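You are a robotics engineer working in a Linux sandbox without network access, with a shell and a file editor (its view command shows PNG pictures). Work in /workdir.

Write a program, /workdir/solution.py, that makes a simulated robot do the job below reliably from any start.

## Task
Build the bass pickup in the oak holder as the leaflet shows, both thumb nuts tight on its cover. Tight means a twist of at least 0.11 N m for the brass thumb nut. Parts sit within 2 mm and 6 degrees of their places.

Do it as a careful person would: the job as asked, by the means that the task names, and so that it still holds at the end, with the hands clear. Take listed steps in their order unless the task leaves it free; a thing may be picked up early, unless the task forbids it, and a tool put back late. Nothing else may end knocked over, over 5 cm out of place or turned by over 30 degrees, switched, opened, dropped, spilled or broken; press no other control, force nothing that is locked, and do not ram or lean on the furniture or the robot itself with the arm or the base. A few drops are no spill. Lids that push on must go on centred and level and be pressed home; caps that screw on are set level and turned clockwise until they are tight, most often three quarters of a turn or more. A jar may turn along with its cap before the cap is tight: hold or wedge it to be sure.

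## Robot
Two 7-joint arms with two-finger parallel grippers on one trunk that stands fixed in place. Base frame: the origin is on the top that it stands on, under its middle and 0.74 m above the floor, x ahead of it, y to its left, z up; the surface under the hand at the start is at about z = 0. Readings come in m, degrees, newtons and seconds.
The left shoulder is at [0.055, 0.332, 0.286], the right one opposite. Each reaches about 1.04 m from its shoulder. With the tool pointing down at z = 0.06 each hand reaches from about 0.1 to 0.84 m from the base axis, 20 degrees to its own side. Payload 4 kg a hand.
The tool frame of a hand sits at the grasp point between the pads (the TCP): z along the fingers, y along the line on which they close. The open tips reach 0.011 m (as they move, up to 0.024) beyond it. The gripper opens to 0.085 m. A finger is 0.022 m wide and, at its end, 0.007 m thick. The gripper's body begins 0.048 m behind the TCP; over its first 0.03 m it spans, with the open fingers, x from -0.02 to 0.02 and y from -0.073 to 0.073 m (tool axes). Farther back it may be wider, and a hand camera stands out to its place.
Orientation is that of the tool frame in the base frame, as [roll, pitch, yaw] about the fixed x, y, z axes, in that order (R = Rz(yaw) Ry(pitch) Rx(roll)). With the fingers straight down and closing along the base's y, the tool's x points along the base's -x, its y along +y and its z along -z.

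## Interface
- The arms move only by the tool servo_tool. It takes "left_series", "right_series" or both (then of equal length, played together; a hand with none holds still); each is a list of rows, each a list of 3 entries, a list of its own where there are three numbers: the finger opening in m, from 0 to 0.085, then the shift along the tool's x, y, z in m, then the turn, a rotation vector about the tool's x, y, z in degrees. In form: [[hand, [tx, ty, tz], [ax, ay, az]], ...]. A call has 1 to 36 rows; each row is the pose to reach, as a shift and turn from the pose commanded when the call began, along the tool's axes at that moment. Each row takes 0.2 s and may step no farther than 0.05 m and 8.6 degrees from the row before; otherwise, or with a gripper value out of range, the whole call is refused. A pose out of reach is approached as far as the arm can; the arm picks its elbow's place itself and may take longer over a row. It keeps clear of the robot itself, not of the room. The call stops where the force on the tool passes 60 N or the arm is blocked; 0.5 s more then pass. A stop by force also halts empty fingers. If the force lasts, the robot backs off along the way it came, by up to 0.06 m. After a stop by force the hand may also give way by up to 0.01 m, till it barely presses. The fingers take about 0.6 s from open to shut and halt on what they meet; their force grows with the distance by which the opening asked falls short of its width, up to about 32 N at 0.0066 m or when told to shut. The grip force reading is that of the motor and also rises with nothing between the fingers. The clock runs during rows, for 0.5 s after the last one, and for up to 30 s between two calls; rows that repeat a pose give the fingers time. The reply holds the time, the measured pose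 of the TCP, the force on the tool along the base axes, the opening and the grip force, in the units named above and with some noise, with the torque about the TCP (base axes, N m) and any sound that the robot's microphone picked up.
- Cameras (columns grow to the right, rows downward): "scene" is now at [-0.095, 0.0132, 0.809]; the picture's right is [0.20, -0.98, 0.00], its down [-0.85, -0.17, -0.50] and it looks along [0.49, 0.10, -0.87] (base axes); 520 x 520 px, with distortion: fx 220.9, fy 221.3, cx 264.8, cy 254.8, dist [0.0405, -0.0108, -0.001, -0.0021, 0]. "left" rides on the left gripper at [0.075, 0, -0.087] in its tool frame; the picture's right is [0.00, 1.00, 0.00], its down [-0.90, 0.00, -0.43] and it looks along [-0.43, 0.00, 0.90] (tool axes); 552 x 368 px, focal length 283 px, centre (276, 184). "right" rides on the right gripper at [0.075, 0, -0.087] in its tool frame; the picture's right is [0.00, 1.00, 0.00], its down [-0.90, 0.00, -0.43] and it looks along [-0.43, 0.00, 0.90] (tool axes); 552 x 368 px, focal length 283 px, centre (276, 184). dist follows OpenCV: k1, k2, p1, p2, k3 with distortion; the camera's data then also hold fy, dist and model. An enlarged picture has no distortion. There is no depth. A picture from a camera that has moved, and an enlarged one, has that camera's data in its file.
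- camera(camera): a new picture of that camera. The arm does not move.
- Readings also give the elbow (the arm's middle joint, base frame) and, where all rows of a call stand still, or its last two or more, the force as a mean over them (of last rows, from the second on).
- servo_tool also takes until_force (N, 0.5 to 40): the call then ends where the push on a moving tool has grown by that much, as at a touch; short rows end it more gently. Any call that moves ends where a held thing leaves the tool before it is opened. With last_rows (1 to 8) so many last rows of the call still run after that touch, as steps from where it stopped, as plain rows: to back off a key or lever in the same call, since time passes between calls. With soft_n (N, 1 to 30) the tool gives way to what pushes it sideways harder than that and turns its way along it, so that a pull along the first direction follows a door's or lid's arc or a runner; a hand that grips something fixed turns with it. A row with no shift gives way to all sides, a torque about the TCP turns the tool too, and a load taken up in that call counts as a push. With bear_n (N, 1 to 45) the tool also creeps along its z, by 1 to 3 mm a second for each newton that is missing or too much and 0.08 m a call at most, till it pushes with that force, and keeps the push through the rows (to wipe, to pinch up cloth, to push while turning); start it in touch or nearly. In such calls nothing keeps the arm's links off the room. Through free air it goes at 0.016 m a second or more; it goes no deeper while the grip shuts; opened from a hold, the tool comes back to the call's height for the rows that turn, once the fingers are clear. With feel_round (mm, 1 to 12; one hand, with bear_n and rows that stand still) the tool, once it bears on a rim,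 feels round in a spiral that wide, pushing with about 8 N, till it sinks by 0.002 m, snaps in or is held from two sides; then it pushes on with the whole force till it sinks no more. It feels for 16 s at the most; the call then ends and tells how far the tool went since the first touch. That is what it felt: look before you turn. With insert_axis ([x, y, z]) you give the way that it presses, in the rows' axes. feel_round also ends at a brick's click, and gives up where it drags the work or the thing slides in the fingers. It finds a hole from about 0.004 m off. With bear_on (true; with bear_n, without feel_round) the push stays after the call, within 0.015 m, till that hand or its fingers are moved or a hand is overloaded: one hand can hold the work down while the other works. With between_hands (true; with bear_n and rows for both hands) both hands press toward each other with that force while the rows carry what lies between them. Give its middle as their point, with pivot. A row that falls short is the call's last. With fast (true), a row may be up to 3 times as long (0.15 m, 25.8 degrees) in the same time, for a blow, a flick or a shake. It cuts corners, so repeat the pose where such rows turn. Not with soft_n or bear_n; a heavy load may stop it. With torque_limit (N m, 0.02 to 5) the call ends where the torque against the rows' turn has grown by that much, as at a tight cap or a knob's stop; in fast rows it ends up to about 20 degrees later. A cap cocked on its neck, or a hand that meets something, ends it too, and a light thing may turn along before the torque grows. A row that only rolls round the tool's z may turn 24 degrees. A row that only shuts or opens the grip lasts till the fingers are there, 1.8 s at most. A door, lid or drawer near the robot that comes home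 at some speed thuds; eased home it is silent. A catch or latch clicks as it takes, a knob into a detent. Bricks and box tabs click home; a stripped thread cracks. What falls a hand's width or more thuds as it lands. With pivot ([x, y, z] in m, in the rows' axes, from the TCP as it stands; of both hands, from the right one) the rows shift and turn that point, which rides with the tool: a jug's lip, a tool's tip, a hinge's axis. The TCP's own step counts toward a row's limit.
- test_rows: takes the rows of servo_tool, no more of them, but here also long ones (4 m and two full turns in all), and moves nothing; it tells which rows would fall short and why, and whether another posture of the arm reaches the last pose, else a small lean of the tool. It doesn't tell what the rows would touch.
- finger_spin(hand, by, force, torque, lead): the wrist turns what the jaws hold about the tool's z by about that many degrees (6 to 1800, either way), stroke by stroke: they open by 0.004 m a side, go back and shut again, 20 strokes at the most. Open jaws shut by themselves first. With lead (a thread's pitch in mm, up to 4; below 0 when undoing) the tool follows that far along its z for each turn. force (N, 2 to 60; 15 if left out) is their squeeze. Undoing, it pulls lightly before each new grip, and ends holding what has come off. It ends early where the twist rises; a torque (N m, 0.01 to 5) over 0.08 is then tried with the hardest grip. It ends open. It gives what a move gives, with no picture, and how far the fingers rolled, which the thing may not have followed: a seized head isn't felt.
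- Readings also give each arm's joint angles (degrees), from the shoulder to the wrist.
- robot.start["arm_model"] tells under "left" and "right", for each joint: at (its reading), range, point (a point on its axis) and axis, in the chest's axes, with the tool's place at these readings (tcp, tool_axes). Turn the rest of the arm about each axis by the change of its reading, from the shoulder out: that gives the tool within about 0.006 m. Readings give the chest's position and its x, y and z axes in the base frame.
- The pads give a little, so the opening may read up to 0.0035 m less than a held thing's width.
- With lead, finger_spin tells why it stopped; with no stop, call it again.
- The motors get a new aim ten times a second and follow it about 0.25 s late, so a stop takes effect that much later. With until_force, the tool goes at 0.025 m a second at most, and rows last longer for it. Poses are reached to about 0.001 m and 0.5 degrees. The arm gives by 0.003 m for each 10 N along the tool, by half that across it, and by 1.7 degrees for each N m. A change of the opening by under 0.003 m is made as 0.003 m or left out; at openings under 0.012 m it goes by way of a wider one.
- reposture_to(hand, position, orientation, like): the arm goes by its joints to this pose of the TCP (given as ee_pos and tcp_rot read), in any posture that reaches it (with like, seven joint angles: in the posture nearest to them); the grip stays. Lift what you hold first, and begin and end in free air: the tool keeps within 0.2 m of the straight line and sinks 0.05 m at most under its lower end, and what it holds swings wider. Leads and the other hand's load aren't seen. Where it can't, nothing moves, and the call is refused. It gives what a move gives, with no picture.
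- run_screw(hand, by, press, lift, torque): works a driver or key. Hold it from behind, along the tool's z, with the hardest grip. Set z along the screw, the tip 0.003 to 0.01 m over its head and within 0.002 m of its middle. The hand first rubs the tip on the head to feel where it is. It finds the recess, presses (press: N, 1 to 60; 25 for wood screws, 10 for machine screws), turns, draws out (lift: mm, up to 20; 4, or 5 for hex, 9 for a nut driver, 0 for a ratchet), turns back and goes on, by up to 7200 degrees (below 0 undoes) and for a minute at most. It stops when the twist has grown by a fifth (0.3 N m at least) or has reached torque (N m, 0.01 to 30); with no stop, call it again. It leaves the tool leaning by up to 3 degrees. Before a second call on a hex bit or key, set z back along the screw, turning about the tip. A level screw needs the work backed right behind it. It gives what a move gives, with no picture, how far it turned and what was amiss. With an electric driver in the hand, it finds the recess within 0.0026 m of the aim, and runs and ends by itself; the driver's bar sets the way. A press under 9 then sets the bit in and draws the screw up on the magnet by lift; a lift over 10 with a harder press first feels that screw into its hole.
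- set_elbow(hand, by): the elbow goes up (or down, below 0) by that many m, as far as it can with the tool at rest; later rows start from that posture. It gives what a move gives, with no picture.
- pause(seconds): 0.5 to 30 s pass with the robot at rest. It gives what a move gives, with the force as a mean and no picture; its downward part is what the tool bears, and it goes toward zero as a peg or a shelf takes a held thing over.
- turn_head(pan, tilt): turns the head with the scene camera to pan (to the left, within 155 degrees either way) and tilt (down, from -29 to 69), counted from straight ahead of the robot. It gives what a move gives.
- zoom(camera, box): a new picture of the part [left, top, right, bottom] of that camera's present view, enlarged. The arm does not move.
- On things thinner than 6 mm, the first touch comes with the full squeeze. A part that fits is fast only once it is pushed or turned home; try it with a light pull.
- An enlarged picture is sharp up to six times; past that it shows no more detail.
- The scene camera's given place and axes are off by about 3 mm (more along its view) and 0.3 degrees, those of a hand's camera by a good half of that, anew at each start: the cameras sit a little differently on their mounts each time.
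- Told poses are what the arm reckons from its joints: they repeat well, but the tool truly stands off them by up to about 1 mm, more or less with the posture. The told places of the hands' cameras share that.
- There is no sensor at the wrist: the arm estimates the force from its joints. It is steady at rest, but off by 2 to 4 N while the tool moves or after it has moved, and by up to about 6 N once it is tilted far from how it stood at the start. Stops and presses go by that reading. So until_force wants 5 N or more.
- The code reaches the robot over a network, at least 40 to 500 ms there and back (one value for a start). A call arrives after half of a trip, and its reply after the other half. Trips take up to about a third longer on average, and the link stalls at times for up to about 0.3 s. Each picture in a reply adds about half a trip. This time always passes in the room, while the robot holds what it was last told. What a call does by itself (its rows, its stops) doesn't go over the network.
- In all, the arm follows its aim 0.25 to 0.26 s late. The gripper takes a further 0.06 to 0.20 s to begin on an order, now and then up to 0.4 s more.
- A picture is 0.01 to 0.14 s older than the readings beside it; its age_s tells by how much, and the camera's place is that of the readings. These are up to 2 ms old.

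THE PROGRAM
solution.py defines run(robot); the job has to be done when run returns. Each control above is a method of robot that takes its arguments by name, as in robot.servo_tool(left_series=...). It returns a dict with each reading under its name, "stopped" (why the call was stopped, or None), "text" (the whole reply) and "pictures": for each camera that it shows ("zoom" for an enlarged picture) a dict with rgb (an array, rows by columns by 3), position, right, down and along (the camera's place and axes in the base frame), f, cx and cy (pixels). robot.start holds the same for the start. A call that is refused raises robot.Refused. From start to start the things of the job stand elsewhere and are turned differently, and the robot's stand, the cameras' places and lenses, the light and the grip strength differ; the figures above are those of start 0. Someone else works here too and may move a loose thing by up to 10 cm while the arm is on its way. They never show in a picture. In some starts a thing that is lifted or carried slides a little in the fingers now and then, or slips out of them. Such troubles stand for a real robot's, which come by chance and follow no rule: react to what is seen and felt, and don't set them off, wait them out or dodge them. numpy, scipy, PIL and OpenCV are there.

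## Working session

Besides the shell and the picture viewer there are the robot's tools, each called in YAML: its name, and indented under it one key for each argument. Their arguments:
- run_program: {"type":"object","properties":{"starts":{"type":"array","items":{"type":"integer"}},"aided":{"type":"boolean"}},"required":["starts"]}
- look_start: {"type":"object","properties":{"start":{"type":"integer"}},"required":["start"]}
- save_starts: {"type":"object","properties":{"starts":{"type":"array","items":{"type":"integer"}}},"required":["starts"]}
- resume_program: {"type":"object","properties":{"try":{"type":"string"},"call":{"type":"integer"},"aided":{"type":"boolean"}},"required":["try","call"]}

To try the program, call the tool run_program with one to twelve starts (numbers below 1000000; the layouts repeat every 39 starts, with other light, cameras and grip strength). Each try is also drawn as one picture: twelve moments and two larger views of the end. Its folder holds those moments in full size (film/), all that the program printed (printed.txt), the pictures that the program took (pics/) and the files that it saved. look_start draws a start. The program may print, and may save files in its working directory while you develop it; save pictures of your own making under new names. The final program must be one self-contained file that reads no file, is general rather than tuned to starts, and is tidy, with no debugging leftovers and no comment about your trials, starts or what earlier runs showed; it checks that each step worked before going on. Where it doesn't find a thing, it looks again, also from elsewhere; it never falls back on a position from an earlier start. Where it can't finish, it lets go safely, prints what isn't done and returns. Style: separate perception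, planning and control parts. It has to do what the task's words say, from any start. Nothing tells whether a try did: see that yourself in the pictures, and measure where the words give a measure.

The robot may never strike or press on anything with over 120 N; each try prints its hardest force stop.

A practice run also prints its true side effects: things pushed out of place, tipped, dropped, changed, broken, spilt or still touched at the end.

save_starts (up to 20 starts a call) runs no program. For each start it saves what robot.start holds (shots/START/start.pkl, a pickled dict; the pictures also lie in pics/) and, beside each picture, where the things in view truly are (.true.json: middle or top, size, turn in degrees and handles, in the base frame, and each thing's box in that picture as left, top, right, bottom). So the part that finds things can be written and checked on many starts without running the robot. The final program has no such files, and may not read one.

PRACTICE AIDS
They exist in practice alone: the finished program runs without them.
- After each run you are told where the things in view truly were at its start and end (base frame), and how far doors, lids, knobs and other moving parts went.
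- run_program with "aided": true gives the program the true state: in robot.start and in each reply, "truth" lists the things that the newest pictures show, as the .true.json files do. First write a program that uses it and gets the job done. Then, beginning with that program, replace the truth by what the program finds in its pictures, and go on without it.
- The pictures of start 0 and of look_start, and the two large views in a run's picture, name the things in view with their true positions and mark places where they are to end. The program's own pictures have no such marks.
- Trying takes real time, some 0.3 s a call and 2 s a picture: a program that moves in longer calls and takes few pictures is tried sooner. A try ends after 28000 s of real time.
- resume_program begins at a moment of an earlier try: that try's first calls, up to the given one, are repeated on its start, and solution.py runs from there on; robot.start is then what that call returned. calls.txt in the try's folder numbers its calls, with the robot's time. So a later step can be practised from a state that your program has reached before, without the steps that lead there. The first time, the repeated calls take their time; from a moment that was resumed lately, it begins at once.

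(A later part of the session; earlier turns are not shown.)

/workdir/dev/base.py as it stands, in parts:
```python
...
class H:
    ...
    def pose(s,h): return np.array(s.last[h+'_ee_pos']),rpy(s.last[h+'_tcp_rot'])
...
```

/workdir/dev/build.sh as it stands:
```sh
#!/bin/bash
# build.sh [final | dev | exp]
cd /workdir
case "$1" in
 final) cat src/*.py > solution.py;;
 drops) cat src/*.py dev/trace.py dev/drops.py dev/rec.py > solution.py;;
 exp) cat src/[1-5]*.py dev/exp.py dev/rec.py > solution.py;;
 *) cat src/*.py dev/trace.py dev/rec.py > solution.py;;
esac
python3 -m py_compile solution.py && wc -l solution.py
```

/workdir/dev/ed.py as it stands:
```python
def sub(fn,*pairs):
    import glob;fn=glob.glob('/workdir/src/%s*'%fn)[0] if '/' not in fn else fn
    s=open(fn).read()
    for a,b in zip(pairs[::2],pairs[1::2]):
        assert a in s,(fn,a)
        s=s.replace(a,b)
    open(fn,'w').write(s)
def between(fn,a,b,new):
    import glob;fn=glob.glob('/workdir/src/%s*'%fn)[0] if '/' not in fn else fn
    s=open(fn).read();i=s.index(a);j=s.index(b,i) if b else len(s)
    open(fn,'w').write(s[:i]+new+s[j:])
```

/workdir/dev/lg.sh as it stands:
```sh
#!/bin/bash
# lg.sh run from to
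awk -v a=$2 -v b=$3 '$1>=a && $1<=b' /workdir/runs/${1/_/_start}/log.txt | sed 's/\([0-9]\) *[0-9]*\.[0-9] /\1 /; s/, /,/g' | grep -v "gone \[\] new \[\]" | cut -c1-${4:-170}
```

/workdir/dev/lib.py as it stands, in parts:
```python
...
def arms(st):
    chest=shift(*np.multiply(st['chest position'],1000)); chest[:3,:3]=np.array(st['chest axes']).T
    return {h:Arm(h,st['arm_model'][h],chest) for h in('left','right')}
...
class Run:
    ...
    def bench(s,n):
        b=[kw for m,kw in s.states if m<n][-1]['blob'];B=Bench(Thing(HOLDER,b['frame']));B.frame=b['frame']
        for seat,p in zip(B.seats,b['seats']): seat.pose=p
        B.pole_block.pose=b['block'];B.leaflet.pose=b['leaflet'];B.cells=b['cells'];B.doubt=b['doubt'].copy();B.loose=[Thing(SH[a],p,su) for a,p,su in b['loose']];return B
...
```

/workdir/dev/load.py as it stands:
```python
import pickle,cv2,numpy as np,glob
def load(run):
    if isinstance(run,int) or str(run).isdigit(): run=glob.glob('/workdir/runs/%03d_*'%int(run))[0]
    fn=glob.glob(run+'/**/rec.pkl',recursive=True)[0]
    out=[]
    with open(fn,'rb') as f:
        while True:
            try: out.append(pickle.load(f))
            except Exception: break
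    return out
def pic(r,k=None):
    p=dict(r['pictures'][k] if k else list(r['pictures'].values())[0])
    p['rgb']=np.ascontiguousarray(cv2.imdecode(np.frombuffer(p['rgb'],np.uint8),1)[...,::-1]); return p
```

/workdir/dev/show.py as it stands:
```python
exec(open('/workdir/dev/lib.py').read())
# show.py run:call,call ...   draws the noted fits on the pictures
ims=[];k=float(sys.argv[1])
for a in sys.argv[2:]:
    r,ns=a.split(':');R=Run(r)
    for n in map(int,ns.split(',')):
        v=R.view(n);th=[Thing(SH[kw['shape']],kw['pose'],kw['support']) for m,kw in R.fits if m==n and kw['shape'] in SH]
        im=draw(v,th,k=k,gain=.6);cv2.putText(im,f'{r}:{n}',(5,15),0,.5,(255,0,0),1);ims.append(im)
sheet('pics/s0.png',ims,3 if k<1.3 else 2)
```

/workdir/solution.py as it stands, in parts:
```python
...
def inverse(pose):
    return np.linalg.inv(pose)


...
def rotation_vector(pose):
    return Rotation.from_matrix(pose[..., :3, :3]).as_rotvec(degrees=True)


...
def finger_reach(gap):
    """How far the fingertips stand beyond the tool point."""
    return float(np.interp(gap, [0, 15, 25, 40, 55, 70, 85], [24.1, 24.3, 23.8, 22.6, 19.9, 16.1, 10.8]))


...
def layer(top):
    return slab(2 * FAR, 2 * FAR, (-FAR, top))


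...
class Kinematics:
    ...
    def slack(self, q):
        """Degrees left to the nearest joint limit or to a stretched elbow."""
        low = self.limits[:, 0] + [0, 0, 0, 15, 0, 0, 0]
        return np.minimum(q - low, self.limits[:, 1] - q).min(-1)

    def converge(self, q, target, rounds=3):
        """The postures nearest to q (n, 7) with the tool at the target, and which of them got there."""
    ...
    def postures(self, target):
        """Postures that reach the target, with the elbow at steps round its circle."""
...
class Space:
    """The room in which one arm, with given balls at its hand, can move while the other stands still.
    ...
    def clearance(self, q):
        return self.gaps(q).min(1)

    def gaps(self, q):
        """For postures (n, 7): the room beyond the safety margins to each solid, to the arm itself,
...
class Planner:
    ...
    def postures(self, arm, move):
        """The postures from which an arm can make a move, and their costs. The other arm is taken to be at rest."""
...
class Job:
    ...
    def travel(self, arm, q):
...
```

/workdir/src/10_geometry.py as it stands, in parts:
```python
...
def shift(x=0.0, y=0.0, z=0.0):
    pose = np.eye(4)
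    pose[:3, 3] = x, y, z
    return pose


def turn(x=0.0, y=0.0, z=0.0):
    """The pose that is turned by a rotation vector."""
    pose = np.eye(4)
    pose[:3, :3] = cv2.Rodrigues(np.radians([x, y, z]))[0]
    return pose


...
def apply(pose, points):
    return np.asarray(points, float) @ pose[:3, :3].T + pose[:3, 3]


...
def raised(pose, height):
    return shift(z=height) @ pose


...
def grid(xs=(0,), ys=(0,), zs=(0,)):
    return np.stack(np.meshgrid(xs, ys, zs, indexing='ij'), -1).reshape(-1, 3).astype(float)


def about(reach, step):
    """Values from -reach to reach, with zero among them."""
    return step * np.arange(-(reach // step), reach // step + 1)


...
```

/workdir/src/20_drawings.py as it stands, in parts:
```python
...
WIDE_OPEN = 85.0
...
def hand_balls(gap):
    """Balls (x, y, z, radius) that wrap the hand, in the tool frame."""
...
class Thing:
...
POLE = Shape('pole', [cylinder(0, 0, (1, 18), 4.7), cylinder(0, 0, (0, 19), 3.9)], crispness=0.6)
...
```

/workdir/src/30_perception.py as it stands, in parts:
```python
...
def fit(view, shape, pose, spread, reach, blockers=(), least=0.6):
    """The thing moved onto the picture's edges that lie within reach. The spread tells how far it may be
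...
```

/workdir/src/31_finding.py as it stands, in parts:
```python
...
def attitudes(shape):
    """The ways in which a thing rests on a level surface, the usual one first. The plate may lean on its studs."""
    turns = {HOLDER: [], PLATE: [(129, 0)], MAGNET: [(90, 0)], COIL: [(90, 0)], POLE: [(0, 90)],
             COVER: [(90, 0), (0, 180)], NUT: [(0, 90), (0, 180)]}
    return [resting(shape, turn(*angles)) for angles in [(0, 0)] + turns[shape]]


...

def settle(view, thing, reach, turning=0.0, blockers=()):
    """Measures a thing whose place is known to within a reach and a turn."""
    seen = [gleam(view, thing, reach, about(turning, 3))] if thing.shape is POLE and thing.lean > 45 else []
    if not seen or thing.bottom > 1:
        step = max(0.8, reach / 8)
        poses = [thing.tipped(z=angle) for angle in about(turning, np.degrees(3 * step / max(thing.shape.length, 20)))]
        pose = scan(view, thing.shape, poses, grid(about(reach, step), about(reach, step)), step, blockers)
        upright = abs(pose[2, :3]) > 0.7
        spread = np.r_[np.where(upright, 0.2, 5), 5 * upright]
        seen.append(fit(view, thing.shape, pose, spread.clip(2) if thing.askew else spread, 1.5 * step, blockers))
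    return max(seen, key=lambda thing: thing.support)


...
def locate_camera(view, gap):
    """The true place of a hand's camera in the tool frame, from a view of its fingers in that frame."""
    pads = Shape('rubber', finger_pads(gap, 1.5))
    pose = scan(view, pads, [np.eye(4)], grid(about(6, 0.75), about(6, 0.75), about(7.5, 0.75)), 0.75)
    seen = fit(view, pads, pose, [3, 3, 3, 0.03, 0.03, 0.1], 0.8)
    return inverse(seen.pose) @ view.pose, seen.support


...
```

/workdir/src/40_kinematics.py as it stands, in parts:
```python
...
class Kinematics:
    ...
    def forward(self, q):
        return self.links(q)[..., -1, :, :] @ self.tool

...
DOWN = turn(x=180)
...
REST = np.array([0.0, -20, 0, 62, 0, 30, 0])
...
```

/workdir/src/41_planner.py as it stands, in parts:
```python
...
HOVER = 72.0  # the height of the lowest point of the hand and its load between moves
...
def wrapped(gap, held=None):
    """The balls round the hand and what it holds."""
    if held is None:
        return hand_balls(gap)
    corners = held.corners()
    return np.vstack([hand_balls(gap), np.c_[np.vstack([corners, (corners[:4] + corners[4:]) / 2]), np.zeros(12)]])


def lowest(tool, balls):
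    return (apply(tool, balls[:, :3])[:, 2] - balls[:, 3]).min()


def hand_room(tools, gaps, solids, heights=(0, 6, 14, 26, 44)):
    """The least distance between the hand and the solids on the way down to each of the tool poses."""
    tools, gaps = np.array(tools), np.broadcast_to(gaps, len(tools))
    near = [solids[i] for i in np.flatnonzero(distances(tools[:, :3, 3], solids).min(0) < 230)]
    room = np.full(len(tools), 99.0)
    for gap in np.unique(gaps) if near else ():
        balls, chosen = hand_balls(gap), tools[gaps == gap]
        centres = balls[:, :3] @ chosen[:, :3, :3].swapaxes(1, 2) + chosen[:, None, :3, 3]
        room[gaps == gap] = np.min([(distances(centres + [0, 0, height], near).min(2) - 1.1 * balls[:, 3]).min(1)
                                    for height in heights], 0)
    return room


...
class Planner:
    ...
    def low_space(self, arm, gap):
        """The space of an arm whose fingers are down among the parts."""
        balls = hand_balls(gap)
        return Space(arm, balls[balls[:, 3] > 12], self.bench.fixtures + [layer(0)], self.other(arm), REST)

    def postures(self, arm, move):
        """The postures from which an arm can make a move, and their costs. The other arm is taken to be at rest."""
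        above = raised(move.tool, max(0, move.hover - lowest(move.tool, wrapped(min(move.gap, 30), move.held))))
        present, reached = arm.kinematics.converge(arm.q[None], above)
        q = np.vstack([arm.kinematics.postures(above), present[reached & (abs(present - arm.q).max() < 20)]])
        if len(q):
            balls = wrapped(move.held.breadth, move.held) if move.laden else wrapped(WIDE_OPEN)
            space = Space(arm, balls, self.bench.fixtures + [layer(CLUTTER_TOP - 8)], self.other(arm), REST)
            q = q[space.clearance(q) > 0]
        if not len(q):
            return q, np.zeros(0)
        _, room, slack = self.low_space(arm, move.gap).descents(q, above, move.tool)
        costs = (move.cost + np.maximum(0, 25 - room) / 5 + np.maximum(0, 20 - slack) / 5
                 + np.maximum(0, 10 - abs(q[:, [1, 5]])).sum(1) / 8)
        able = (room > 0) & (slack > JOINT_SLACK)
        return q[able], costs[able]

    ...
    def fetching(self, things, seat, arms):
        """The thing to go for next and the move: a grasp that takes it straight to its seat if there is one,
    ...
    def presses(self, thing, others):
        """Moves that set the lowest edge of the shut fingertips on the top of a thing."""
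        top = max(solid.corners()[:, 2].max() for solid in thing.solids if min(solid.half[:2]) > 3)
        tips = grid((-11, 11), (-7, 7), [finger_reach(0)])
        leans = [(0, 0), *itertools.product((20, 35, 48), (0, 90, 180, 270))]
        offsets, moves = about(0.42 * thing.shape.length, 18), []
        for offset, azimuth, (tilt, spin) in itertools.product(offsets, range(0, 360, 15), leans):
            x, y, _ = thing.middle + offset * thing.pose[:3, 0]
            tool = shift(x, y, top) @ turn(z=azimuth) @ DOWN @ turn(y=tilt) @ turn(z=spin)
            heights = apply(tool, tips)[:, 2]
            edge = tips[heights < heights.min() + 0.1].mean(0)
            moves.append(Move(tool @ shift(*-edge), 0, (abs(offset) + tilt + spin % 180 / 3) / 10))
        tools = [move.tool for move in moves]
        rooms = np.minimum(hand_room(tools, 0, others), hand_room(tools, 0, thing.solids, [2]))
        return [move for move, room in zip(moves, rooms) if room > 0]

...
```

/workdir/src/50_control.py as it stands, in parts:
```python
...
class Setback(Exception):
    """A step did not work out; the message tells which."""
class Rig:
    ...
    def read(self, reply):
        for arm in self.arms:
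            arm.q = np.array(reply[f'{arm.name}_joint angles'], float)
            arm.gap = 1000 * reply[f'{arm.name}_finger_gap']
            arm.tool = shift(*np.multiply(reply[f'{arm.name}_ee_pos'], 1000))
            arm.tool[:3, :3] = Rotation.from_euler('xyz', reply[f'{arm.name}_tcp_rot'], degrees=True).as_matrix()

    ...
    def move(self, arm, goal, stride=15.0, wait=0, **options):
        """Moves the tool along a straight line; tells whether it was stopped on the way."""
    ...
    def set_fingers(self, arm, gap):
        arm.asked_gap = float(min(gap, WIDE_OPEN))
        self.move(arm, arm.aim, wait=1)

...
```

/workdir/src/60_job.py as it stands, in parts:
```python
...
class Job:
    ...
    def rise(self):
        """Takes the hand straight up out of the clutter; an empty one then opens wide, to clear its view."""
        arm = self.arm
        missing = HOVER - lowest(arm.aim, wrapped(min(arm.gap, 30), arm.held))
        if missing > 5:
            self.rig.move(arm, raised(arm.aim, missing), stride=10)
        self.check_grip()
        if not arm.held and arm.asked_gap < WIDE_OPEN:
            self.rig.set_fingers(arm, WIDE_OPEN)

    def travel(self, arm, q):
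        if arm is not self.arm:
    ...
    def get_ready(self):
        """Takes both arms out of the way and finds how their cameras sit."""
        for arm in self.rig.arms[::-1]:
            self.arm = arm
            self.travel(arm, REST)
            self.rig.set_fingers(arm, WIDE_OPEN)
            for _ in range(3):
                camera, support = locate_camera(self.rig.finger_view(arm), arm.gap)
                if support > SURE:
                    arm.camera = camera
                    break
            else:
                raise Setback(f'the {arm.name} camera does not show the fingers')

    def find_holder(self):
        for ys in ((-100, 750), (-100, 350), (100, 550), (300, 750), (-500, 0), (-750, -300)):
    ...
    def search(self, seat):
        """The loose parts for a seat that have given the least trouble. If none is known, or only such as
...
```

```bash
cd /workdir && export OMP_NUM_THREADS=1 OPENBLAS_NUM_THREADS=1 && cat > /tmp/e.py <<'E'
exec(open('/workdir/dev/ed.py').read())
sub('31',"""    seen = fit(view, pads, pose, [3, 3, 3, 0.03, 0.03, 0.1], 0.8)
""","""    starts = [shift(*nudge) @ pose for nudge in grid(about(1, 1), about(1, 1), about(1, 1))]
    seen = best_seen(fit(view, pads, start, [3, 3, 3, 0.03, 0.03, 0.1], 0.8) for start in starts)
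""","return max(seen, key=lambda thing: thing.support)","return best_seen(seen)",
'''def settle(view''','''def best_seen(things):
    return max(things, key=lambda thing: thing.support)


def settle(view''')
sub('60',"""            self.rig.set_fingers(arm, WIDE_OPEN)
            for _ in range(3):
                camera,""","""            for gap in (WIDE_OPEN, 70, 55):
                self.rig.set_fingers(arm, gap)
                camera,""","""                raise Setback(f'the {arm.name} camera does not show the fingers')
""","""                raise Setback(f'the {arm.name} camera does not show the fingers')
            self.rise()
""","""        missing = HOVER - lowest(arm.aim, wrapped(min(arm.gap, 30), arm.held))
""","""        missing = HOVER - hand_height(arm.aim, arm.gap, arm.held)
""")
sub('41','''def hand_room(''','''def hand_height(tool, gap, held):
    """The height of the lowest point of the hand and its load, be the fingers nearly shut or wide open."""
    return min(lowest(tool, wrapped(min(gap, 30), held)), lowest(tool, hand_balls(WIDE_OPEN)))


def hand_room(''',"move.hover - lowest(move.tool, wrapped(min(move.gap, 30), move.held))","move.hover - hand_height(move.tool, move.gap, move.held)",
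"""        leans = [(0, 0), *itertools.product((20, 35, 48), (0, 90, 180, 270))]
        offsets, moves = about(0.42 * thing.shape.length, 18), []
        for offset, azimuth, (tilt, spin) in itertools.product(offsets, range(0, 360, 15), leans):
            x, y, _ = thing.middle + offset * thing.pose[:3, 0]
            tool = shift(x, y, top) @ turn(z=azimuth) @ DOWN @ turn(y=tilt) @ turn(z=spin)
""","""        leans = [(0, 0), *itertools.product((20, 35, 48, 58), (0, 90, 180, 270))]
        offsets = grid(about(0.42 * thing.shape.length, 18), about(5 * thing.shape.round, 5))[:, :2]
        moves = []
        for (along, aside), azimuth, (tilt, spin) in itertools.product(offsets, range(0, 360, 10), leans):
            x, y, _ = thing.middle + along * thing.pose[:3, 0]
            tool = shift(x, y, top) @ turn(z=azimuth) @ DOWN @ shift(y=aside) @ turn(y=tilt) @ turn(z=spin)
""","(abs(offset) + tilt + spin % 180 / 3) / 10","(abs(along) + 3 * abs(aside) + tilt + spin % 180 / 3) / 10")
E
python3 /tmp/e.py; cat > dev/foot.py <<'E'
exec(open('/workdir/dev/lib.py').read())
import multiprocessing as mp
R=Run('035_74');B=R.bench(309);A=arms(R.calls[0][2]);P=Planner([A['right'],A['left']]);P.bench=B
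for a in A.values(): a.q=REST.copy();a.tool=a.kinematics.forward(REST)
arm=A['left'];seat=[s for s in B.seats if s.pose is None][0];rest=[t for t in B.loose if t.shape is not POLE]
def one(a):
    x,y,lie=a;t=Thing(POLE,shift(x,y)@turn(z=lie)@attitudes(POLE)[1] if lie>=0 else shift(x,y));B.loose=rest+[t];t0=time.process_time()
    m=P.fetching([t],seat,[arm,A['right']])[1]
    return '%s %.0fs '%(a,time.process_time()-t0)+('-' if not m else '%s tilt %.0f c%.0f %s %s'%(m.arm.name,np.degrees(np.arccos(-m.tool[2,2])),m.cost,'grasp' if m.stroke is None else m.stroke[:2].round(),m.q.round()))
for r in mp.Pool(2).map(one,eval(sys.argv[1]),1): print(r)
E
python3 dev/foot.py "[(54,405,-1),(54,405,0),(54,405,90),(70,405,-1),(70,405,90),(90,405,-1),(54,420,-1),(54,450,-1),(30,420,-1),(110,332,-1),(110,332,90),(90,375,0),(54,260,-1),(20,260,0)]"
```

```text
(54, 405, -1) 6s left tilt 58 c18 [33. 12.] [-15.  43.  15. 136.   9.  59. 102.]
(54, 405, 0) 4s -
(54, 405, 90) 4s -
(70, 405, -1) 6s left tilt 58 c17 [33. 12.] [-14.  43.  15. 133.   8.  61. 103.]
(70, 405, 90) 4s -
(90, 405, -1) 6s left tilt 48 c16 [70.  0.] [-12.  35.  17. 136.   6.  56. 105.]
(54, 420, -1) 6s left tilt 58 c16 [35.  0.] [ -6.  45.  29. 135.   4.  58. 114.]
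(54, 450, -1) 5s left tilt 58 c20 [ 66. -24.] [ -7.  42.   0. 142.  28.  54. -92.]
(30, 420, -1) 5s -
(110, 332, -1) 1s left tilt 42 c17 grasp [-14.  34. -18. 138.   9.  51. -13.]
(110, 332, 90) 6s left tilt 58 c13 [ 12. -69.] [-19.  51. -26. 129.  14.  64. 158.]
(90, 375, 0) 5s -
(54, 260, -1) 1s left tilt 42 c14 grasp [ 55.  39. -33. 135.  12.  54. -26.]
(20, 260, 0) 7s left tilt 48 c17 [70.  0.] [-154.  -64.  107.  137.   29.   65.   19.]
```

```bash
cd /workdir && export OMP_NUM_THREADS=1 OPENBLAS_NUM_THREADS=1 && python3 dev/foot.py "[(x,y,l) for x,y in [(85,412),(100,415),(115,420),(100,390),(90,440),(125,400)] for l in (-1,0,90)]"; python3 dev/resume.py 035_74 308 "near pole 5" 16
```

```text
(85, 412, -1) 6s left tilt 48 c14 [70.  0.] [-12.  35.  17. 136.   7.  56. 105.]
(85, 412, 0) 4s left tilt 48 c14 [70.  0.] [-12.  35.  17. 136.   7.  56. 105.]
(85, 412, 90) 4s -
(100, 415, -1) 1s left tilt 42 c15 grasp [ 19.  60.  78. 137. -29.  65.  74.]
(100, 415, 0) 4s left tilt 58 c12 [70.  0.] [  19.   70.   67.  128.  -25.   71. -114.]
(100, 415, 90) 4s -
(115, 420, -1) 1s left tilt 42 c14 grasp [-18.  33.   0. 135.  15.  53.   4.]
(115, 420, 0) 0s left tilt 52 c4 grasp [   5.   45.   29.  130.    0.   58. -154.]
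(115, 420, 90) 3s left tilt 58 c8 [70.  0.] [   4.   50.   26.  127.    1.   62. -156.]
(100, 390, -1) 6s -
(100, 390, 0) 4s -
(100, 390, 90) 4s -
(90, 440, -1) 1s left tilt 42 c14 grasp [-10.  33.  18. 139.  12.  47.  17.]
(90, 440, 0) 0s left tilt 52 c5 grasp [   9.   49.   42.  134.   -4.   53. -141.]
(90, 440, 90) 3s left tilt 58 c9 [ 27. -22.] [   8.   53.   38.  131.   -3.   57. -144.]
(125, 400, -1) 1s left tilt 42 c13 grasp [-12.  35.  18. 133.   0.  55.  15.]
(125, 400, 0) 0s left tilt 52 c4 grasp [   8.   45.   29.  130.   -3.   60. -155.]
(125, 400, 90) 4s left tilt 58 c8 [70.  0.] [  14.   58.   49.  125.  -16.   69. -136.]
2372 solution.py
state at 306 near pole 4
```

resume_program:
  try: "035_start74"
  call: 306

```text
start 74: the program ran to its end; ended at 880 s after 73 calls; force stops 0; side effects: none; picture: runs/037_start74/film.png
truly, at the start (base frame, m): pickup base plate middle [0.372, -0.011, 0.019], turned -5.0 degrees; bar magnet middle [0.555, -0.119, 0.003], turned 142.0 degrees; wound coil middle [0.131, 0.195, 0.007], turned 144.0 degrees; bar magnet middle [0.188, 0.054, 0.003], turned 97.0 degrees; wound coil middle [0.371, 0.415, 0.007], turned -130.0 degrees; steel pole middle [0.248, 0.158, 0.01], turned 89.0 degrees; steel pole middle [0.219, 0.283, 0.01], turned 148.0 degrees; steel pole middle [0.578, 0.422, 0.01], turned -106.0 degrees; steel pole middle [0.258, 0.001, 0.01], turned -165.0 degrees; steel pole middle [0.248, 0.267, 0.01], turned 125.0 degrees; steel pole middle [0.264, 0.226, 0.01], turned 65.0 degrees; steel pole middle [0.364, 0.319, 0.01], turned 24.0 degrees; steel pole middle [0.416, 0.295, 0.01], turned -121.0 degrees; steel pole middle [0.333, 0.334, 0.01], turned 17.0 degrees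; pickup cover middle [0.429, 0.176, 0.012], turned 98.0 degrees; brass thumb nut middle [0.102, 0.087, 0.006], turned -135.0 degrees
truly, at the end (base frame, m): pickup base plate middle [0.334, 0.177, 0.035], turned 90.0 degrees; wound coil middle [0.322, 0.177, 0.035], turned -90.0 degrees; wound coil middle [0.346, 0.178, 0.035], turned 90.0 degrees; steel pole middle [0.347, 0.16, 0.037], turned 80.0 degrees; steel pole middle [0.064, 0.406, 0.005], turned -75.0 degrees; steel pole middle [0.346, 0.196, 0.037], turned 146.0 degrees; steel pole middle [0.323, 0.194, 0.037], turned 10.0 degrees; steel pole middle [0.346, 0.214, 0.037], turned 180.0 degrees; steel pole middle [0.346, 0.178, 0.037], turned 107.0 degrees; steel pole middle [0.346, 0.141, 0.037], turned 145.0 degrees; steel pole middle [0.323, 0.141, 0.037], turned -56.0 degrees; steel pole middle [0.323, 0.177, 0.037], turned -139.0 degrees; steel pole middle [0.322, 0.159, 0.037], turned -12.0 degrees; pickup cover middle [0.429, 0.176, 0.012], turned 98.0 degrees; brass thumb nut middle [0.102, 0.087, 0.006], turned -135.0 degrees; brass thumb nut middle [0.456, 0.327, 0.006], turned -20.0 degrees
undone ['near pole 5', 'cover', 'right thumb nut'] ['28 the pole cannot be got at', '28 a place is out of sight of the hands', '32 the pole cannot be got at', '32 a place is out of sight of the hands', '34 the pole cannot be got at']
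real time 201 cpu 114
```

```bash
cd /workdir && export OMP_NUM_THREADS=1 OPENBLAS_NUM_THREADS=1 && dev/lg.sh 037_74 0 36 190 | grep -v "register\|remeasure\|held\|attempt\|inspect" | head -30; python3 - <<'E'
exec(open('/workdir/dev/lib.py').read())
R=Run('037_74')
for n in range(4,28):
    name,kw,r=R.calls[n]
    if 'left_ee_pos' in r: print(n,name,np.multiply(r['left_ee_pos'],1000),r['left_force'],r['stopped'],r['left_finger_gap'])
E
python3 dev/show.py 1.2 037_74:$(grep -o "^[0-9]* .*zoom" runs/037_start74/calls.txt | awk '{print ($1>306?$1-306:$1)}' | awk '$1>5&&$1<33' | tail -6 | paste -sd,)
```

```text
   2 fetching [pole@[53.1,405.5,9.5] h-0 up1.00 s0.77,Move(left [68.7,413.3,37.7] tilt-0 yaw-80 gap0 c17.6 stroke [33. 12.])]
   5 fetching [pole@[54.1,405.0,9.5] h0 up1.00 s0.94,Move(left [69.7,412.8,37.7] tilt-0 yaw-80 gap0 c16.5 stroke [33. 12.])]
   7 lower 2.4 err [-0.3 -0.4] z 36.1
   9 drag [pole@[87.6,416.6,9.5] h0 up1.00 s0.94,Move(left [69.7,412.8,37.7] tilt-0 yaw-80 gap0 c16.5 stroke [33. 12.])] -> None
  16 look_at [[70.6,410.9,9.5],210] -> view
  16 observe gone ['pole@[87.6,416.6,9.5] h0 up1.00 s0.94'] new ['pole@[56.5,408.9,4.6] h15 up0.00 s0.90']
  17 fetching [pole@[56.5,408.9,4.6] h15 up0.00 s0.90,Move(left [68.7,416.1,30.6] tilt0 yaw100 gap0 c18.2 stroke [70.  0.])]
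  20 fetching [None,None]
  22 lower 2.9 err [ 0. -0.] z 29.5
  24 drag [pole@[127.9,407.4,4.6] h15 up0.00 s0.88,Move(left [69.7,414.4,30.6] tilt0 yaw100 gap0 c18.2 stroke [70.  0.])] -> None
  28 look_at [[92.5,407.2,4.6],210] -> view
  28 observe gone ['pole@[127.9,407.4,4.6] h15 up0.00 s0.88'] new ['pole@[63.9,407.1,4.6] h15 up0.00 s0.86']
  28 fetching [None,None]
  28 fetching [None,None]
  28 !! SETBACK near pole 4 the pole cannot be got at
  28 !! SETBACK near pole 4 a place is out of sight of the hands
  30 look_at [[135.3,417.5,8.0]] -> view
  30 observe gone [] new ['pole@[63.8,407.3,4.6] h15 up0.00 s0.87']
  32 look_at [[355.4,456.7,8.0]] -> view
  32 fetching [None,None]
  32 fetching [None,None]
  32 !! SETBACK near pole 4 the pole cannot be got at
  32 !! SETBACK near pole 4 a place is out of sight of the hands
  34 look_at [[454.4,176.4,8.0]] -> view
  34 observe gone [] new ['pole@[321.6,195.4,38.8] h-0 up0.98 s0.62']
  34 fetching [None,None]
  34 fetching [None,None]
  34 !! SETBACK near pole 4 the pole cannot be got at
4 reposture_to [ 68.7 413.6 120.6] [4.0, 2.3, -1.5] None 0.0852
6 servo_tool [ 70.5 412.9 120.4] [3.0, 1.7, -1.3] None 0.0
7 servo_tool [ 69.4 412.4  36.1] [3.3, 1.2, 5.7] None 0.0
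8 servo_tool [ 69.8 412.5  36. ] [3.6, 2.2, 9.8] None 0.0
9 servo_tool [103.2 424.4  32.2] [2.0, 0.7, -1.6] None 0.0
10 servo_tool [102.2 425.3 116.7] [4.4, 1.9, -2.0] None 0.0
11 servo_tool [102.3 425.3 116.5] [4.5, 1.8, -2.0] None 0.0852
12 reposture_to [121.  430.8 124.4] [0.7, 1.8, -1.1] None 0.0852
13 reposture_to [170.2 400.1 101.8] [1.5, 2.2, -2.4] None 0.0852
14 reposture_to [170.5 404.1  83.1] [2.2, -0.1, 0.1] None 0.0852
15 reposture_to [167.8 410.9  69.7] [1.5, 0.1, 0.1] None 0.0852
17 servo_tool [168.3 411.2  95.7] [1.2, 0.4, -2.5] None 0.0852
18 reposture_to [156.9 419.4 107.6] [-1.0, 1.4, -1.2] None 0.0852
19 reposture_to [ 68.3 416.1 116.6] [4.3, 1.7, -0.6] None 0.0852
21 servo_tool [ 69.8 414.5 116.2] [3.4, 2.2, -0.7] None 0.0
22 servo_tool [ 69.7 414.4  29.5] [2.0, 1.6, 2.2] stopped in row 30 (left hand): the force on the tool changed by as much as was asked; the commanded pose now lies on the row's line, as far along as the tool got 0.0
23 servo_tool [ 69.7 414.3  29.3] [2.8, 2.4, 6.7] None 0.0
24 servo_tool [140.1 414.6  27.4] [0.7, 0.3, -2.0] None 0.0
25 servo_tool [139.4 414.7 115.6] [1.7, 1.4, -1.8] None 0.0
26 servo_tool [139.4 414.7 115.8] [1.8, 1.4, -1.7] None 0.0852
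27 reposture_to [155.6 407.5  99.7] [1.2, 1.3, -0.9] None 0.0852
```

View /workdir/pics/s0.png

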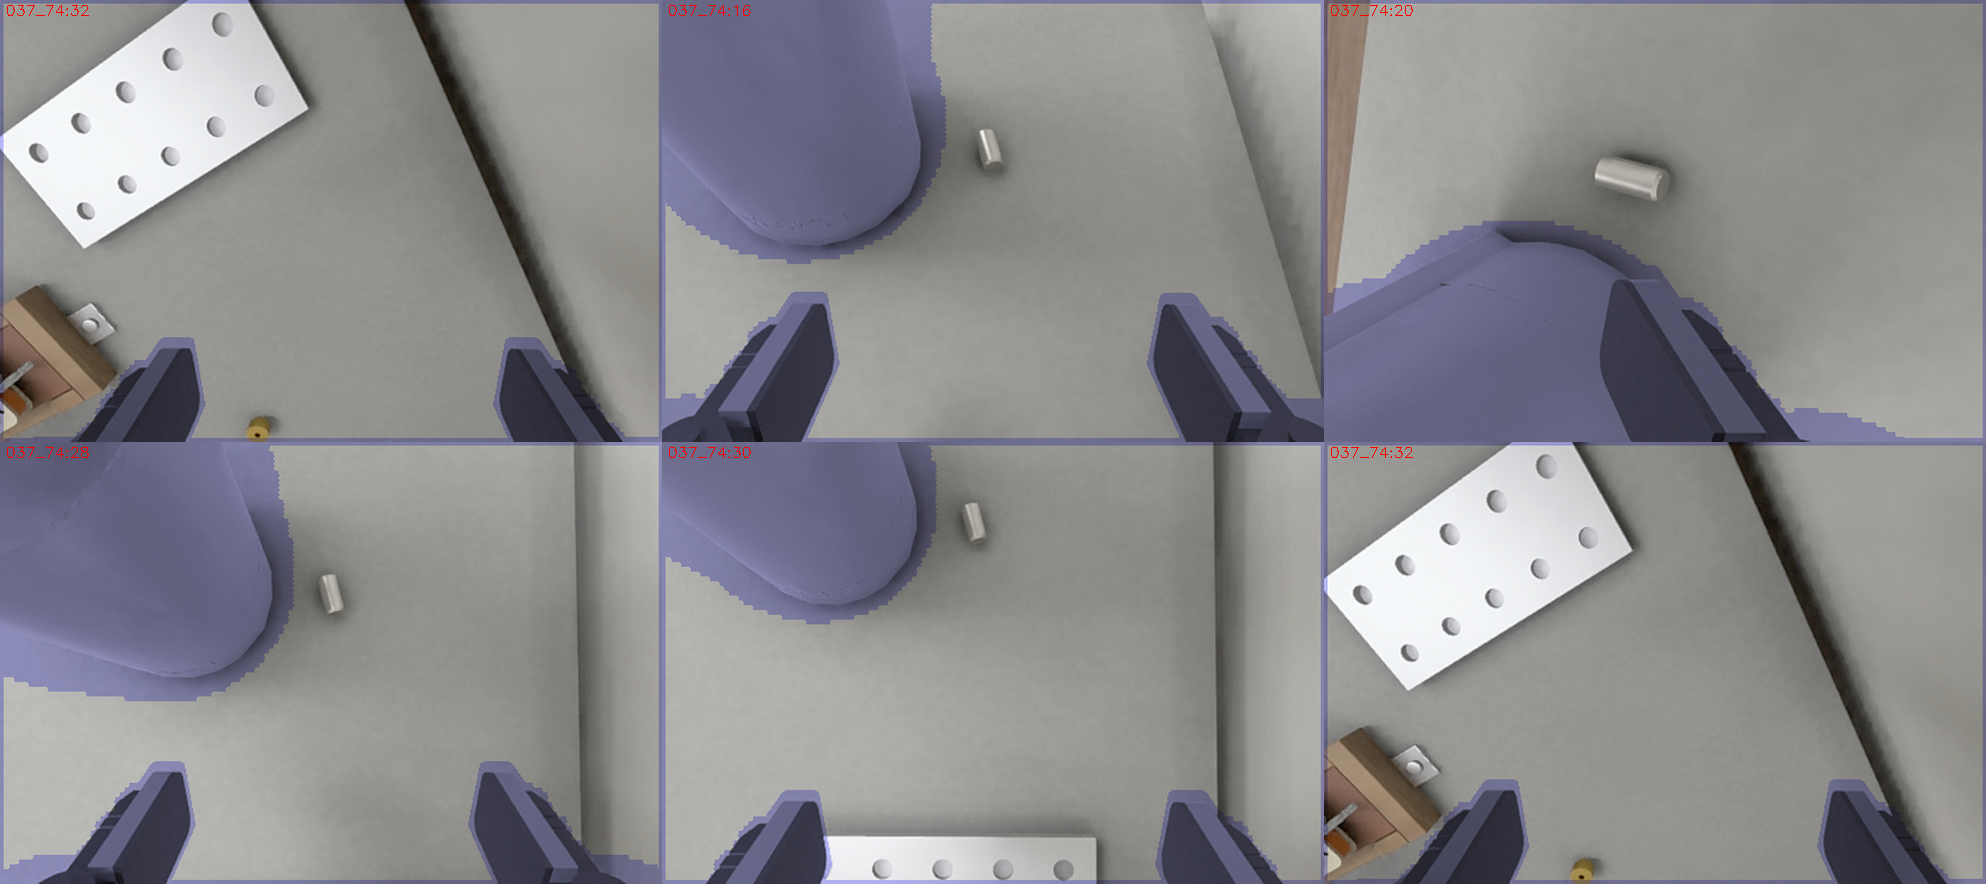

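```bash
cd /workdir && export OMP_NUM_THREADS=1 OPENBLAS_NUM_THREADS=1 && cat > /tmp/exp.py <<'E'
def _exp(job):
    import pickle
    B,P,rig=job.bench,job.planner,job.rig;arm=rig.arms[1];rng=np.random.default_rng(0)
    def G(p,tilt,az,spin,gap): return shift(*p)@turn(z=az)@DOWN@turn(y=-tilt)@turn(z=spin)@shift(z=-finger_reach(gap))
    pre=G((170,400,70),50,10,0,20)
    q=arm.kinematics.postures(pre);S=Space(arm,hand_balls(85),B.fixtures+[layer(52)],rig.arms[0],REST);c=S.clearance(q)
    job.rise();job.travel(arm,q[c.argmax()]);out=[]
    for gap in (0,13,30):
      rig.set_fingers(arm,gap);k=0
      while k<130:
        b=rng.uniform(0,100);r=rng.uniform(52,95);p=(55+r*np.cos(np.radians(b)),332+r*np.sin(np.radians(b)),rng.choice([8,14,25,50,80]))
        tilt,az,spin=rng.uniform(36,66),rng.uniform(-10,35),rng.choice([0,0,0,0,15,-15,45,90,-90])
        goal=G(p,tilt,az,spin,gap);qq,ok=arm.kinematics.converge(arm.q[None],goal,10)
        if not ok[0] or arm.kinematics.slack(qq)[0]<4 or lowest(goal,hand_balls(gap))<-2: continue
        g=Space(arm,hand_balls(gap),[layer(-100)],rig.arms[0],REST).gaps(qq)[0]
        if not -22<g[-4]<8: continue
        w=inverse(arm.aim)@goal;k+=1
        t=rig.robot.test_rows(left_series=[[gap/1000,(w[:3,3]/1000).tolist(),rotation_vector(w).tolist()]])['text']
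        out.append((gap,p,tilt,az,spin,goal,qq[0],g[-4],t))
    pickle.dump(out,open('foot.pkl','wb'))
E
python3 dev/resume.py 035_74 308 "x" 0 "_exp(job);return" && cat /tmp/exp.py >> solution.py
```

```text
2372 solution.py
state at 306 near pole 4
```

resume_program:
  try: "035_start74"
  call: 306

```text
start 74: the program ran to its end; ended at 697 s after 402 calls; force stops 0; side effects: none; picture: runs/038_start74/film.png
truly, at the start (base frame, m): pickup base plate middle [0.372, -0.011, 0.019], turned -5.0 degrees; bar magnet middle [0.555, -0.119, 0.003], turned 142.0 degrees; wound coil middle [0.131, 0.195, 0.007], turned 144.0 degrees; bar magnet middle [0.188, 0.054, 0.003], turned 97.0 degrees; wound coil middle [0.371, 0.415, 0.007], turned -130.0 degrees; steel pole middle [0.248, 0.158, 0.01], turned 89.0 degrees; steel pole middle [0.219, 0.283, 0.01], turned 148.0 degrees; steel pole middle [0.578, 0.422, 0.01], turned -106.0 degrees; steel pole middle [0.258, 0.001, 0.01], turned -165.0 degrees; steel pole middle [0.248, 0.267, 0.01], turned 125.0 degrees; steel pole middle [0.264, 0.226, 0.01], turned 65.0 degrees; steel pole middle [0.364, 0.319, 0.01], turned 24.0 degrees; steel pole middle [0.416, 0.295, 0.01], turned -121.0 degrees; steel pole middle [0.333, 0.334, 0.01], turned 17.0 degrees; pickup cover middle [0.429, 0.176, 0.012], turned 98.0 degrees; brass thumb nut middle [0.102, 0.087, 0.006], turned -135.0 degrees
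truly, at the end (base frame, m): pickup base plate middle [0.334, 0.177, 0.035], turned 90.0 degrees; wound coil middle [0.322, 0.177, 0.035], turned -90.0 degrees; wound coil middle [0.346, 0.178, 0.035], turned 90.0 degrees; steel pole middle [0.347, 0.16, 0.037], turned 80.0 degrees; steel pole middle [0.054, 0.405, 0.01], turned -121.0 degrees; steel pole middle [0.346, 0.196, 0.037], turned 146.0 degrees; steel pole middle [0.323, 0.194, 0.037], turned 10.0 degrees; steel pole middle [0.346, 0.214, 0.037], turned 180.0 degrees; steel pole middle [0.346, 0.178, 0.037], turned 107.0 degrees; steel pole middle [0.346, 0.141, 0.037], turned 145.0 degrees; steel pole middle [0.323, 0.141, 0.037], turned -56.0 degrees; steel pole middle [0.323, 0.177, 0.037], turned -139.0 degrees; steel pole middle [0.322, 0.159, 0.037], turned -12.0 degrees; pickup cover middle [0.429, 0.176, 0.012], turned 98.0 degrees; brass thumb nut middle [0.102, 0.087, 0.006], turned -135.0 degrees; brass thumb nut middle [0.456, 0.327, 0.006], turned -20.0 degrees
real time 58 cpu 3
```

```bash
cd /workdir && export OMP_NUM_THREADS=1 OPENBLAS_NUM_THREADS=1 && cat > /tmp/a.py <<'E'
exec(open('/workdir/dev/lib.py').read())
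import re,collections
D=pickle.load(open('runs/038_start74/foot.pkl','rb'))
print(collections.Counter(re.sub(r'[-\d.]+','#',d[-1])[:120] for d in D).most_common(6))
import PIL.ImageDraw
rows=[]
for gap,p,tilt,az,spin,goal,q,own,t in D:
    b=hand_balls(gap);c=apply(goal,b[:,:3]);d=np.hypot(c[:,0]-60,c[:,1]-330)-b[:,3]
    fin=d[b[:,3]<12].min();link=d[(b[:,3]>12)&(b[:,3]<=20)&(b[:,2]>-70)].min();body=d[b[:,3]>20].min()
    m=re.search(r'short by ([\d.]+) m',t);short=1000*float(m.group(1)) if m else 0
    rows.append((gap,p[2],tilt,spin,own,fin,link,body,short,'body' in t,'no clear posture' in t))
rows=np.array(rows,float);np.save('/tmp/rows.npy',rows)
ok=rows[:,8]==0;print(ok.sum(),len(rows))
im=np.full((520,1560,3),255,'u1')
for k,(a,b) in enumerate([(5,6),(5,7),(4,1)]):
    for r,o in zip(rows,ok):
        if not o and not r[9]: continue
        x,y=(r[a]-35)*8 if a!=4 else (r[a]+25)*14,(r[b]-40)*6 if b==6 else (r[b]-55)*5 if b==7 else r[b]*5+np.random.uniform(0,20)
        cv2.circle(im,(int(k*520+x),int(500-y)),4,(0,160,0) if o else (0,0,255) if r[8]>4 else (0,160,255),-1 if r[1]<30 else 1)
    if k<2:
      for v in range(40,100,10): cv2.putText(im,str(v),(int(k*520+(v-35)*8),515),0,.4,(0,0,0),1)
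      for v in range(40,150,10): cv2.putText(im,str(v),(k*520,int(500-((v-40)*6 if b==6 else (v-55)*5))),0,.4,(0,0,0),1)
    else:
      for v in range(-20,10,5): cv2.putText(im,str(v),(int(k*520+(v+25)*14),515),0,.4,(0,0,0),1)
cv2.imwrite('pics/s0.png',im)
E
python3 /tmp/a.py
```

```text
[('every row is in reach', 233), ("left hand would fall short: row # (row #: the arm would meet the robot's body; short by # m and # degrees; no clear post", 157)]
233 390
```

View /workdir/pics/s0.png

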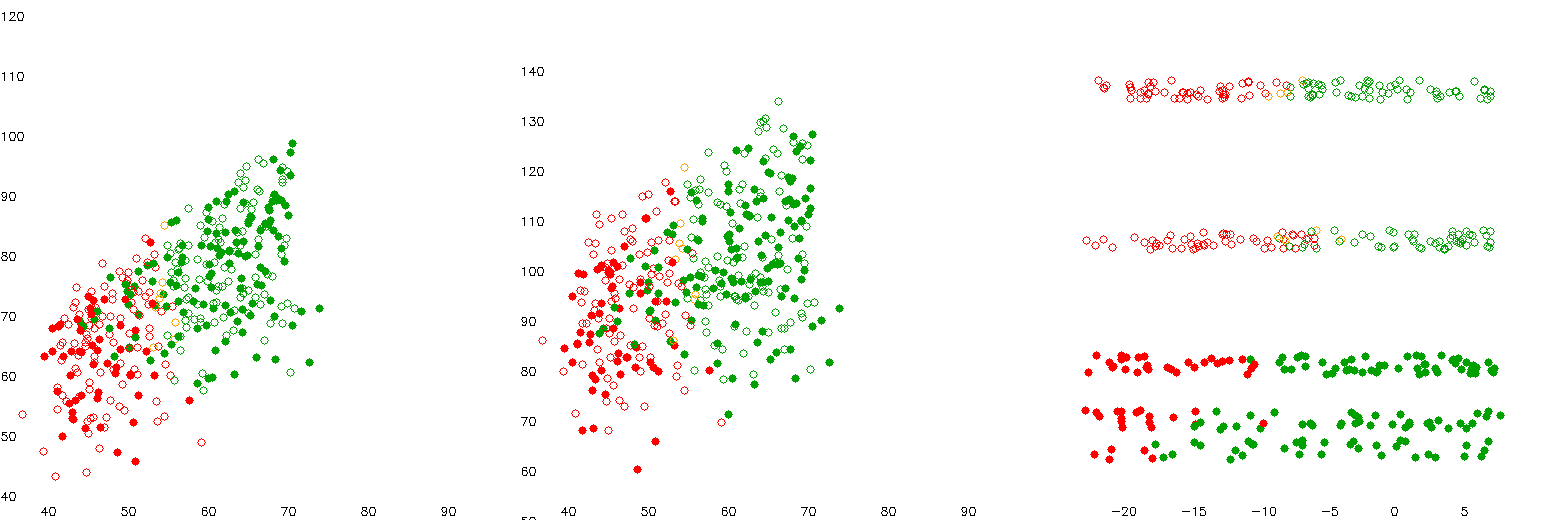

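```bash
cd /workdir && export OMP_NUM_THREADS=1 OPENBLAS_NUM_THREADS=1 && cat > /tmp/a.py <<'E'
exec(open('/workdir/dev/lib.py').read())
R=Run('035_74');B=R.bench(309);A=arms(R.calls[0][2]);P=Planner([A['right'],A['left']]);P.bench=B
for a in A.values(): a.q=REST.copy();a.tool=a.kinematics.forward(REST)
arm=A['left'];tips=grid((-11,11),(-7,7),[finger_reach(0)])
for name,c,ext,top in [('up',(54,405),4.7,19),('lie',(68,408),9.5,9.4),('lie',(56,409),9.5,9.4),('lieY',(100,390),4.7,9.4),('up',(100,390),4.7,19)]:
  out=[]
  for tilt in (35,42,48,53,58):
   for az in range(-10,50,10):
    for spin in (0,90,180,270):
     for aside in (0,-5,5):
      tool=shift(*c,top-4)@turn(z=az)@shift(-ext-2-4*np.tan(np.radians(tilt)),aside)@DOWN@turn(y=-tilt)@turn(z=spin)
      h=apply(tool,tips)[:,2];edge=tips[h<h.min()+.1].mean(0);tool=tool@shift(*-edge)
      up=raised(tool,HOVER-hand_height(tool,0,None));q=arm.kinematics.postures(up)
      if not len(q): continue
      g1=Space(arm,hand_balls(85),B.fixtures+[layer(52)],A['right'],REST).gaps(q)
      q2,ok=arm.kinematics.converge(q,tool,5);g=P.low_space(arm,0).gaps(q2);g[:,-4]+=3;g1[:,-4]+=3
      m=np.minimum(np.minimum(g.min(1),g1.min(1)),arm.kinematics.slack(q2)-3);k=m.argmax()
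      out.append((round(m[k],1),tilt,az,spin,aside,'own %.0f/%.0f wall %.0f floor %.0f'%(g[k][-4],g1[k][-4],g[k][0],g[k][13]),q2[k].round()))
  print(name,c)
  for o in sorted(out,key=lambda o:-o[0])[:4]: print('  ',*o)
E
python3 /tmp/a.py
```

```text
up (54, 405)
   0.8 58 10 270 5 own 4/1 wall 4 floor 2 [ 14.  78.  56. 136. -36.  55. -19.]
   -0.1 53 10 270 5 own 3/-0 wall 5 floor 11 [ 13.  74.  58. 140. -39.  51. -15.]
   -0.2 58 10 90 5 own 2/-0 wall 29 floor 2 [ 14.  78.  56. 136. -36.  55. 161.]
   -0.6 58 0 270 5 own 1/-1 wall 18 floor 2 [ 23.  78.  55. 139. -37.  52. -18.]
lie (68, 408)
   1.1 53 0 270 5 own 4/2 wall 15 floor 1 [ 12.  66.  40. 140. -26.  39. -36.]
   1.1 53 10 90 5 own 6/1 wall 31 floor 1 [ 14.  75.  57. 138. -40.  53. 164.]
   1.1 53 10 270 5 own 6/1 wall 3 floor 1 [ 14.  75.  57. 138. -40.  53. -16.]
   0.4 48 10 270 5 own 4/0 wall 4 floor 9 [-17.  54.  15. 141.   7.  32. -76.]
lie (56, 409)
   1.1 53 10 270 5 own 5/3 wall 2 floor 1 [ 12.  75.  56. 140. -40.  50. -14.]
   -1.9 53 10 270 0 own 1/-2 wall 7 floor 1 [  3.  66.  41. 140. -26.  40. -36.]
   -5.6 53 20 90 0 own 3/-3 wall -5 floor 1 [  5.  75.  57. 138. -40.  54. 164.]
   -5.7 53 20 270 0 own 3/-3 wall -5 floor 1 [  5.  75.  57. 138. -40.  54. -16.]
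lieY (100, 390)
   -4.8 53 -10 90 5 own 4/-5 wall 97 floor 1 [ 36.  76.  58. 137. -40.  56. 162.]
   -4.8 53 -10 270 5 own 4/-5 wall 49 floor 1 [ 36.  76.  58. 137. -40.  56. -18.]
   -6.9 48 -10 90 5 own 1/-7 wall 95 floor 9 [ 36.  72.  60. 141. -43.  52. 167.]
   -6.9 48 -10 270 5 own 1/-7 wall 48 floor 9 [ 36.  72.  60. 141. -43.  52. -13.]
up (100, 390)
   -3.4 58 -10 90 5 own 6/-3 wall 97 floor 2 [ 37.  78.  57. 133. -36.  61. 158.]
   -3.4 58 -10 270 5 own 6/-3 wall 50 floor 2 [ 37.  78.  57. 133. -36.  61. -22.]
   -4.8 53 -10 90 5 own 4/-5 wall 97 floor 11 [ 37.  74.  59. 137. -38.  57. 162.]
   -4.8 53 -10 270 5 own 4/-5 wall 49 floor 11 [ 37.  74.  59. 137. -38.  57. -18.]
```

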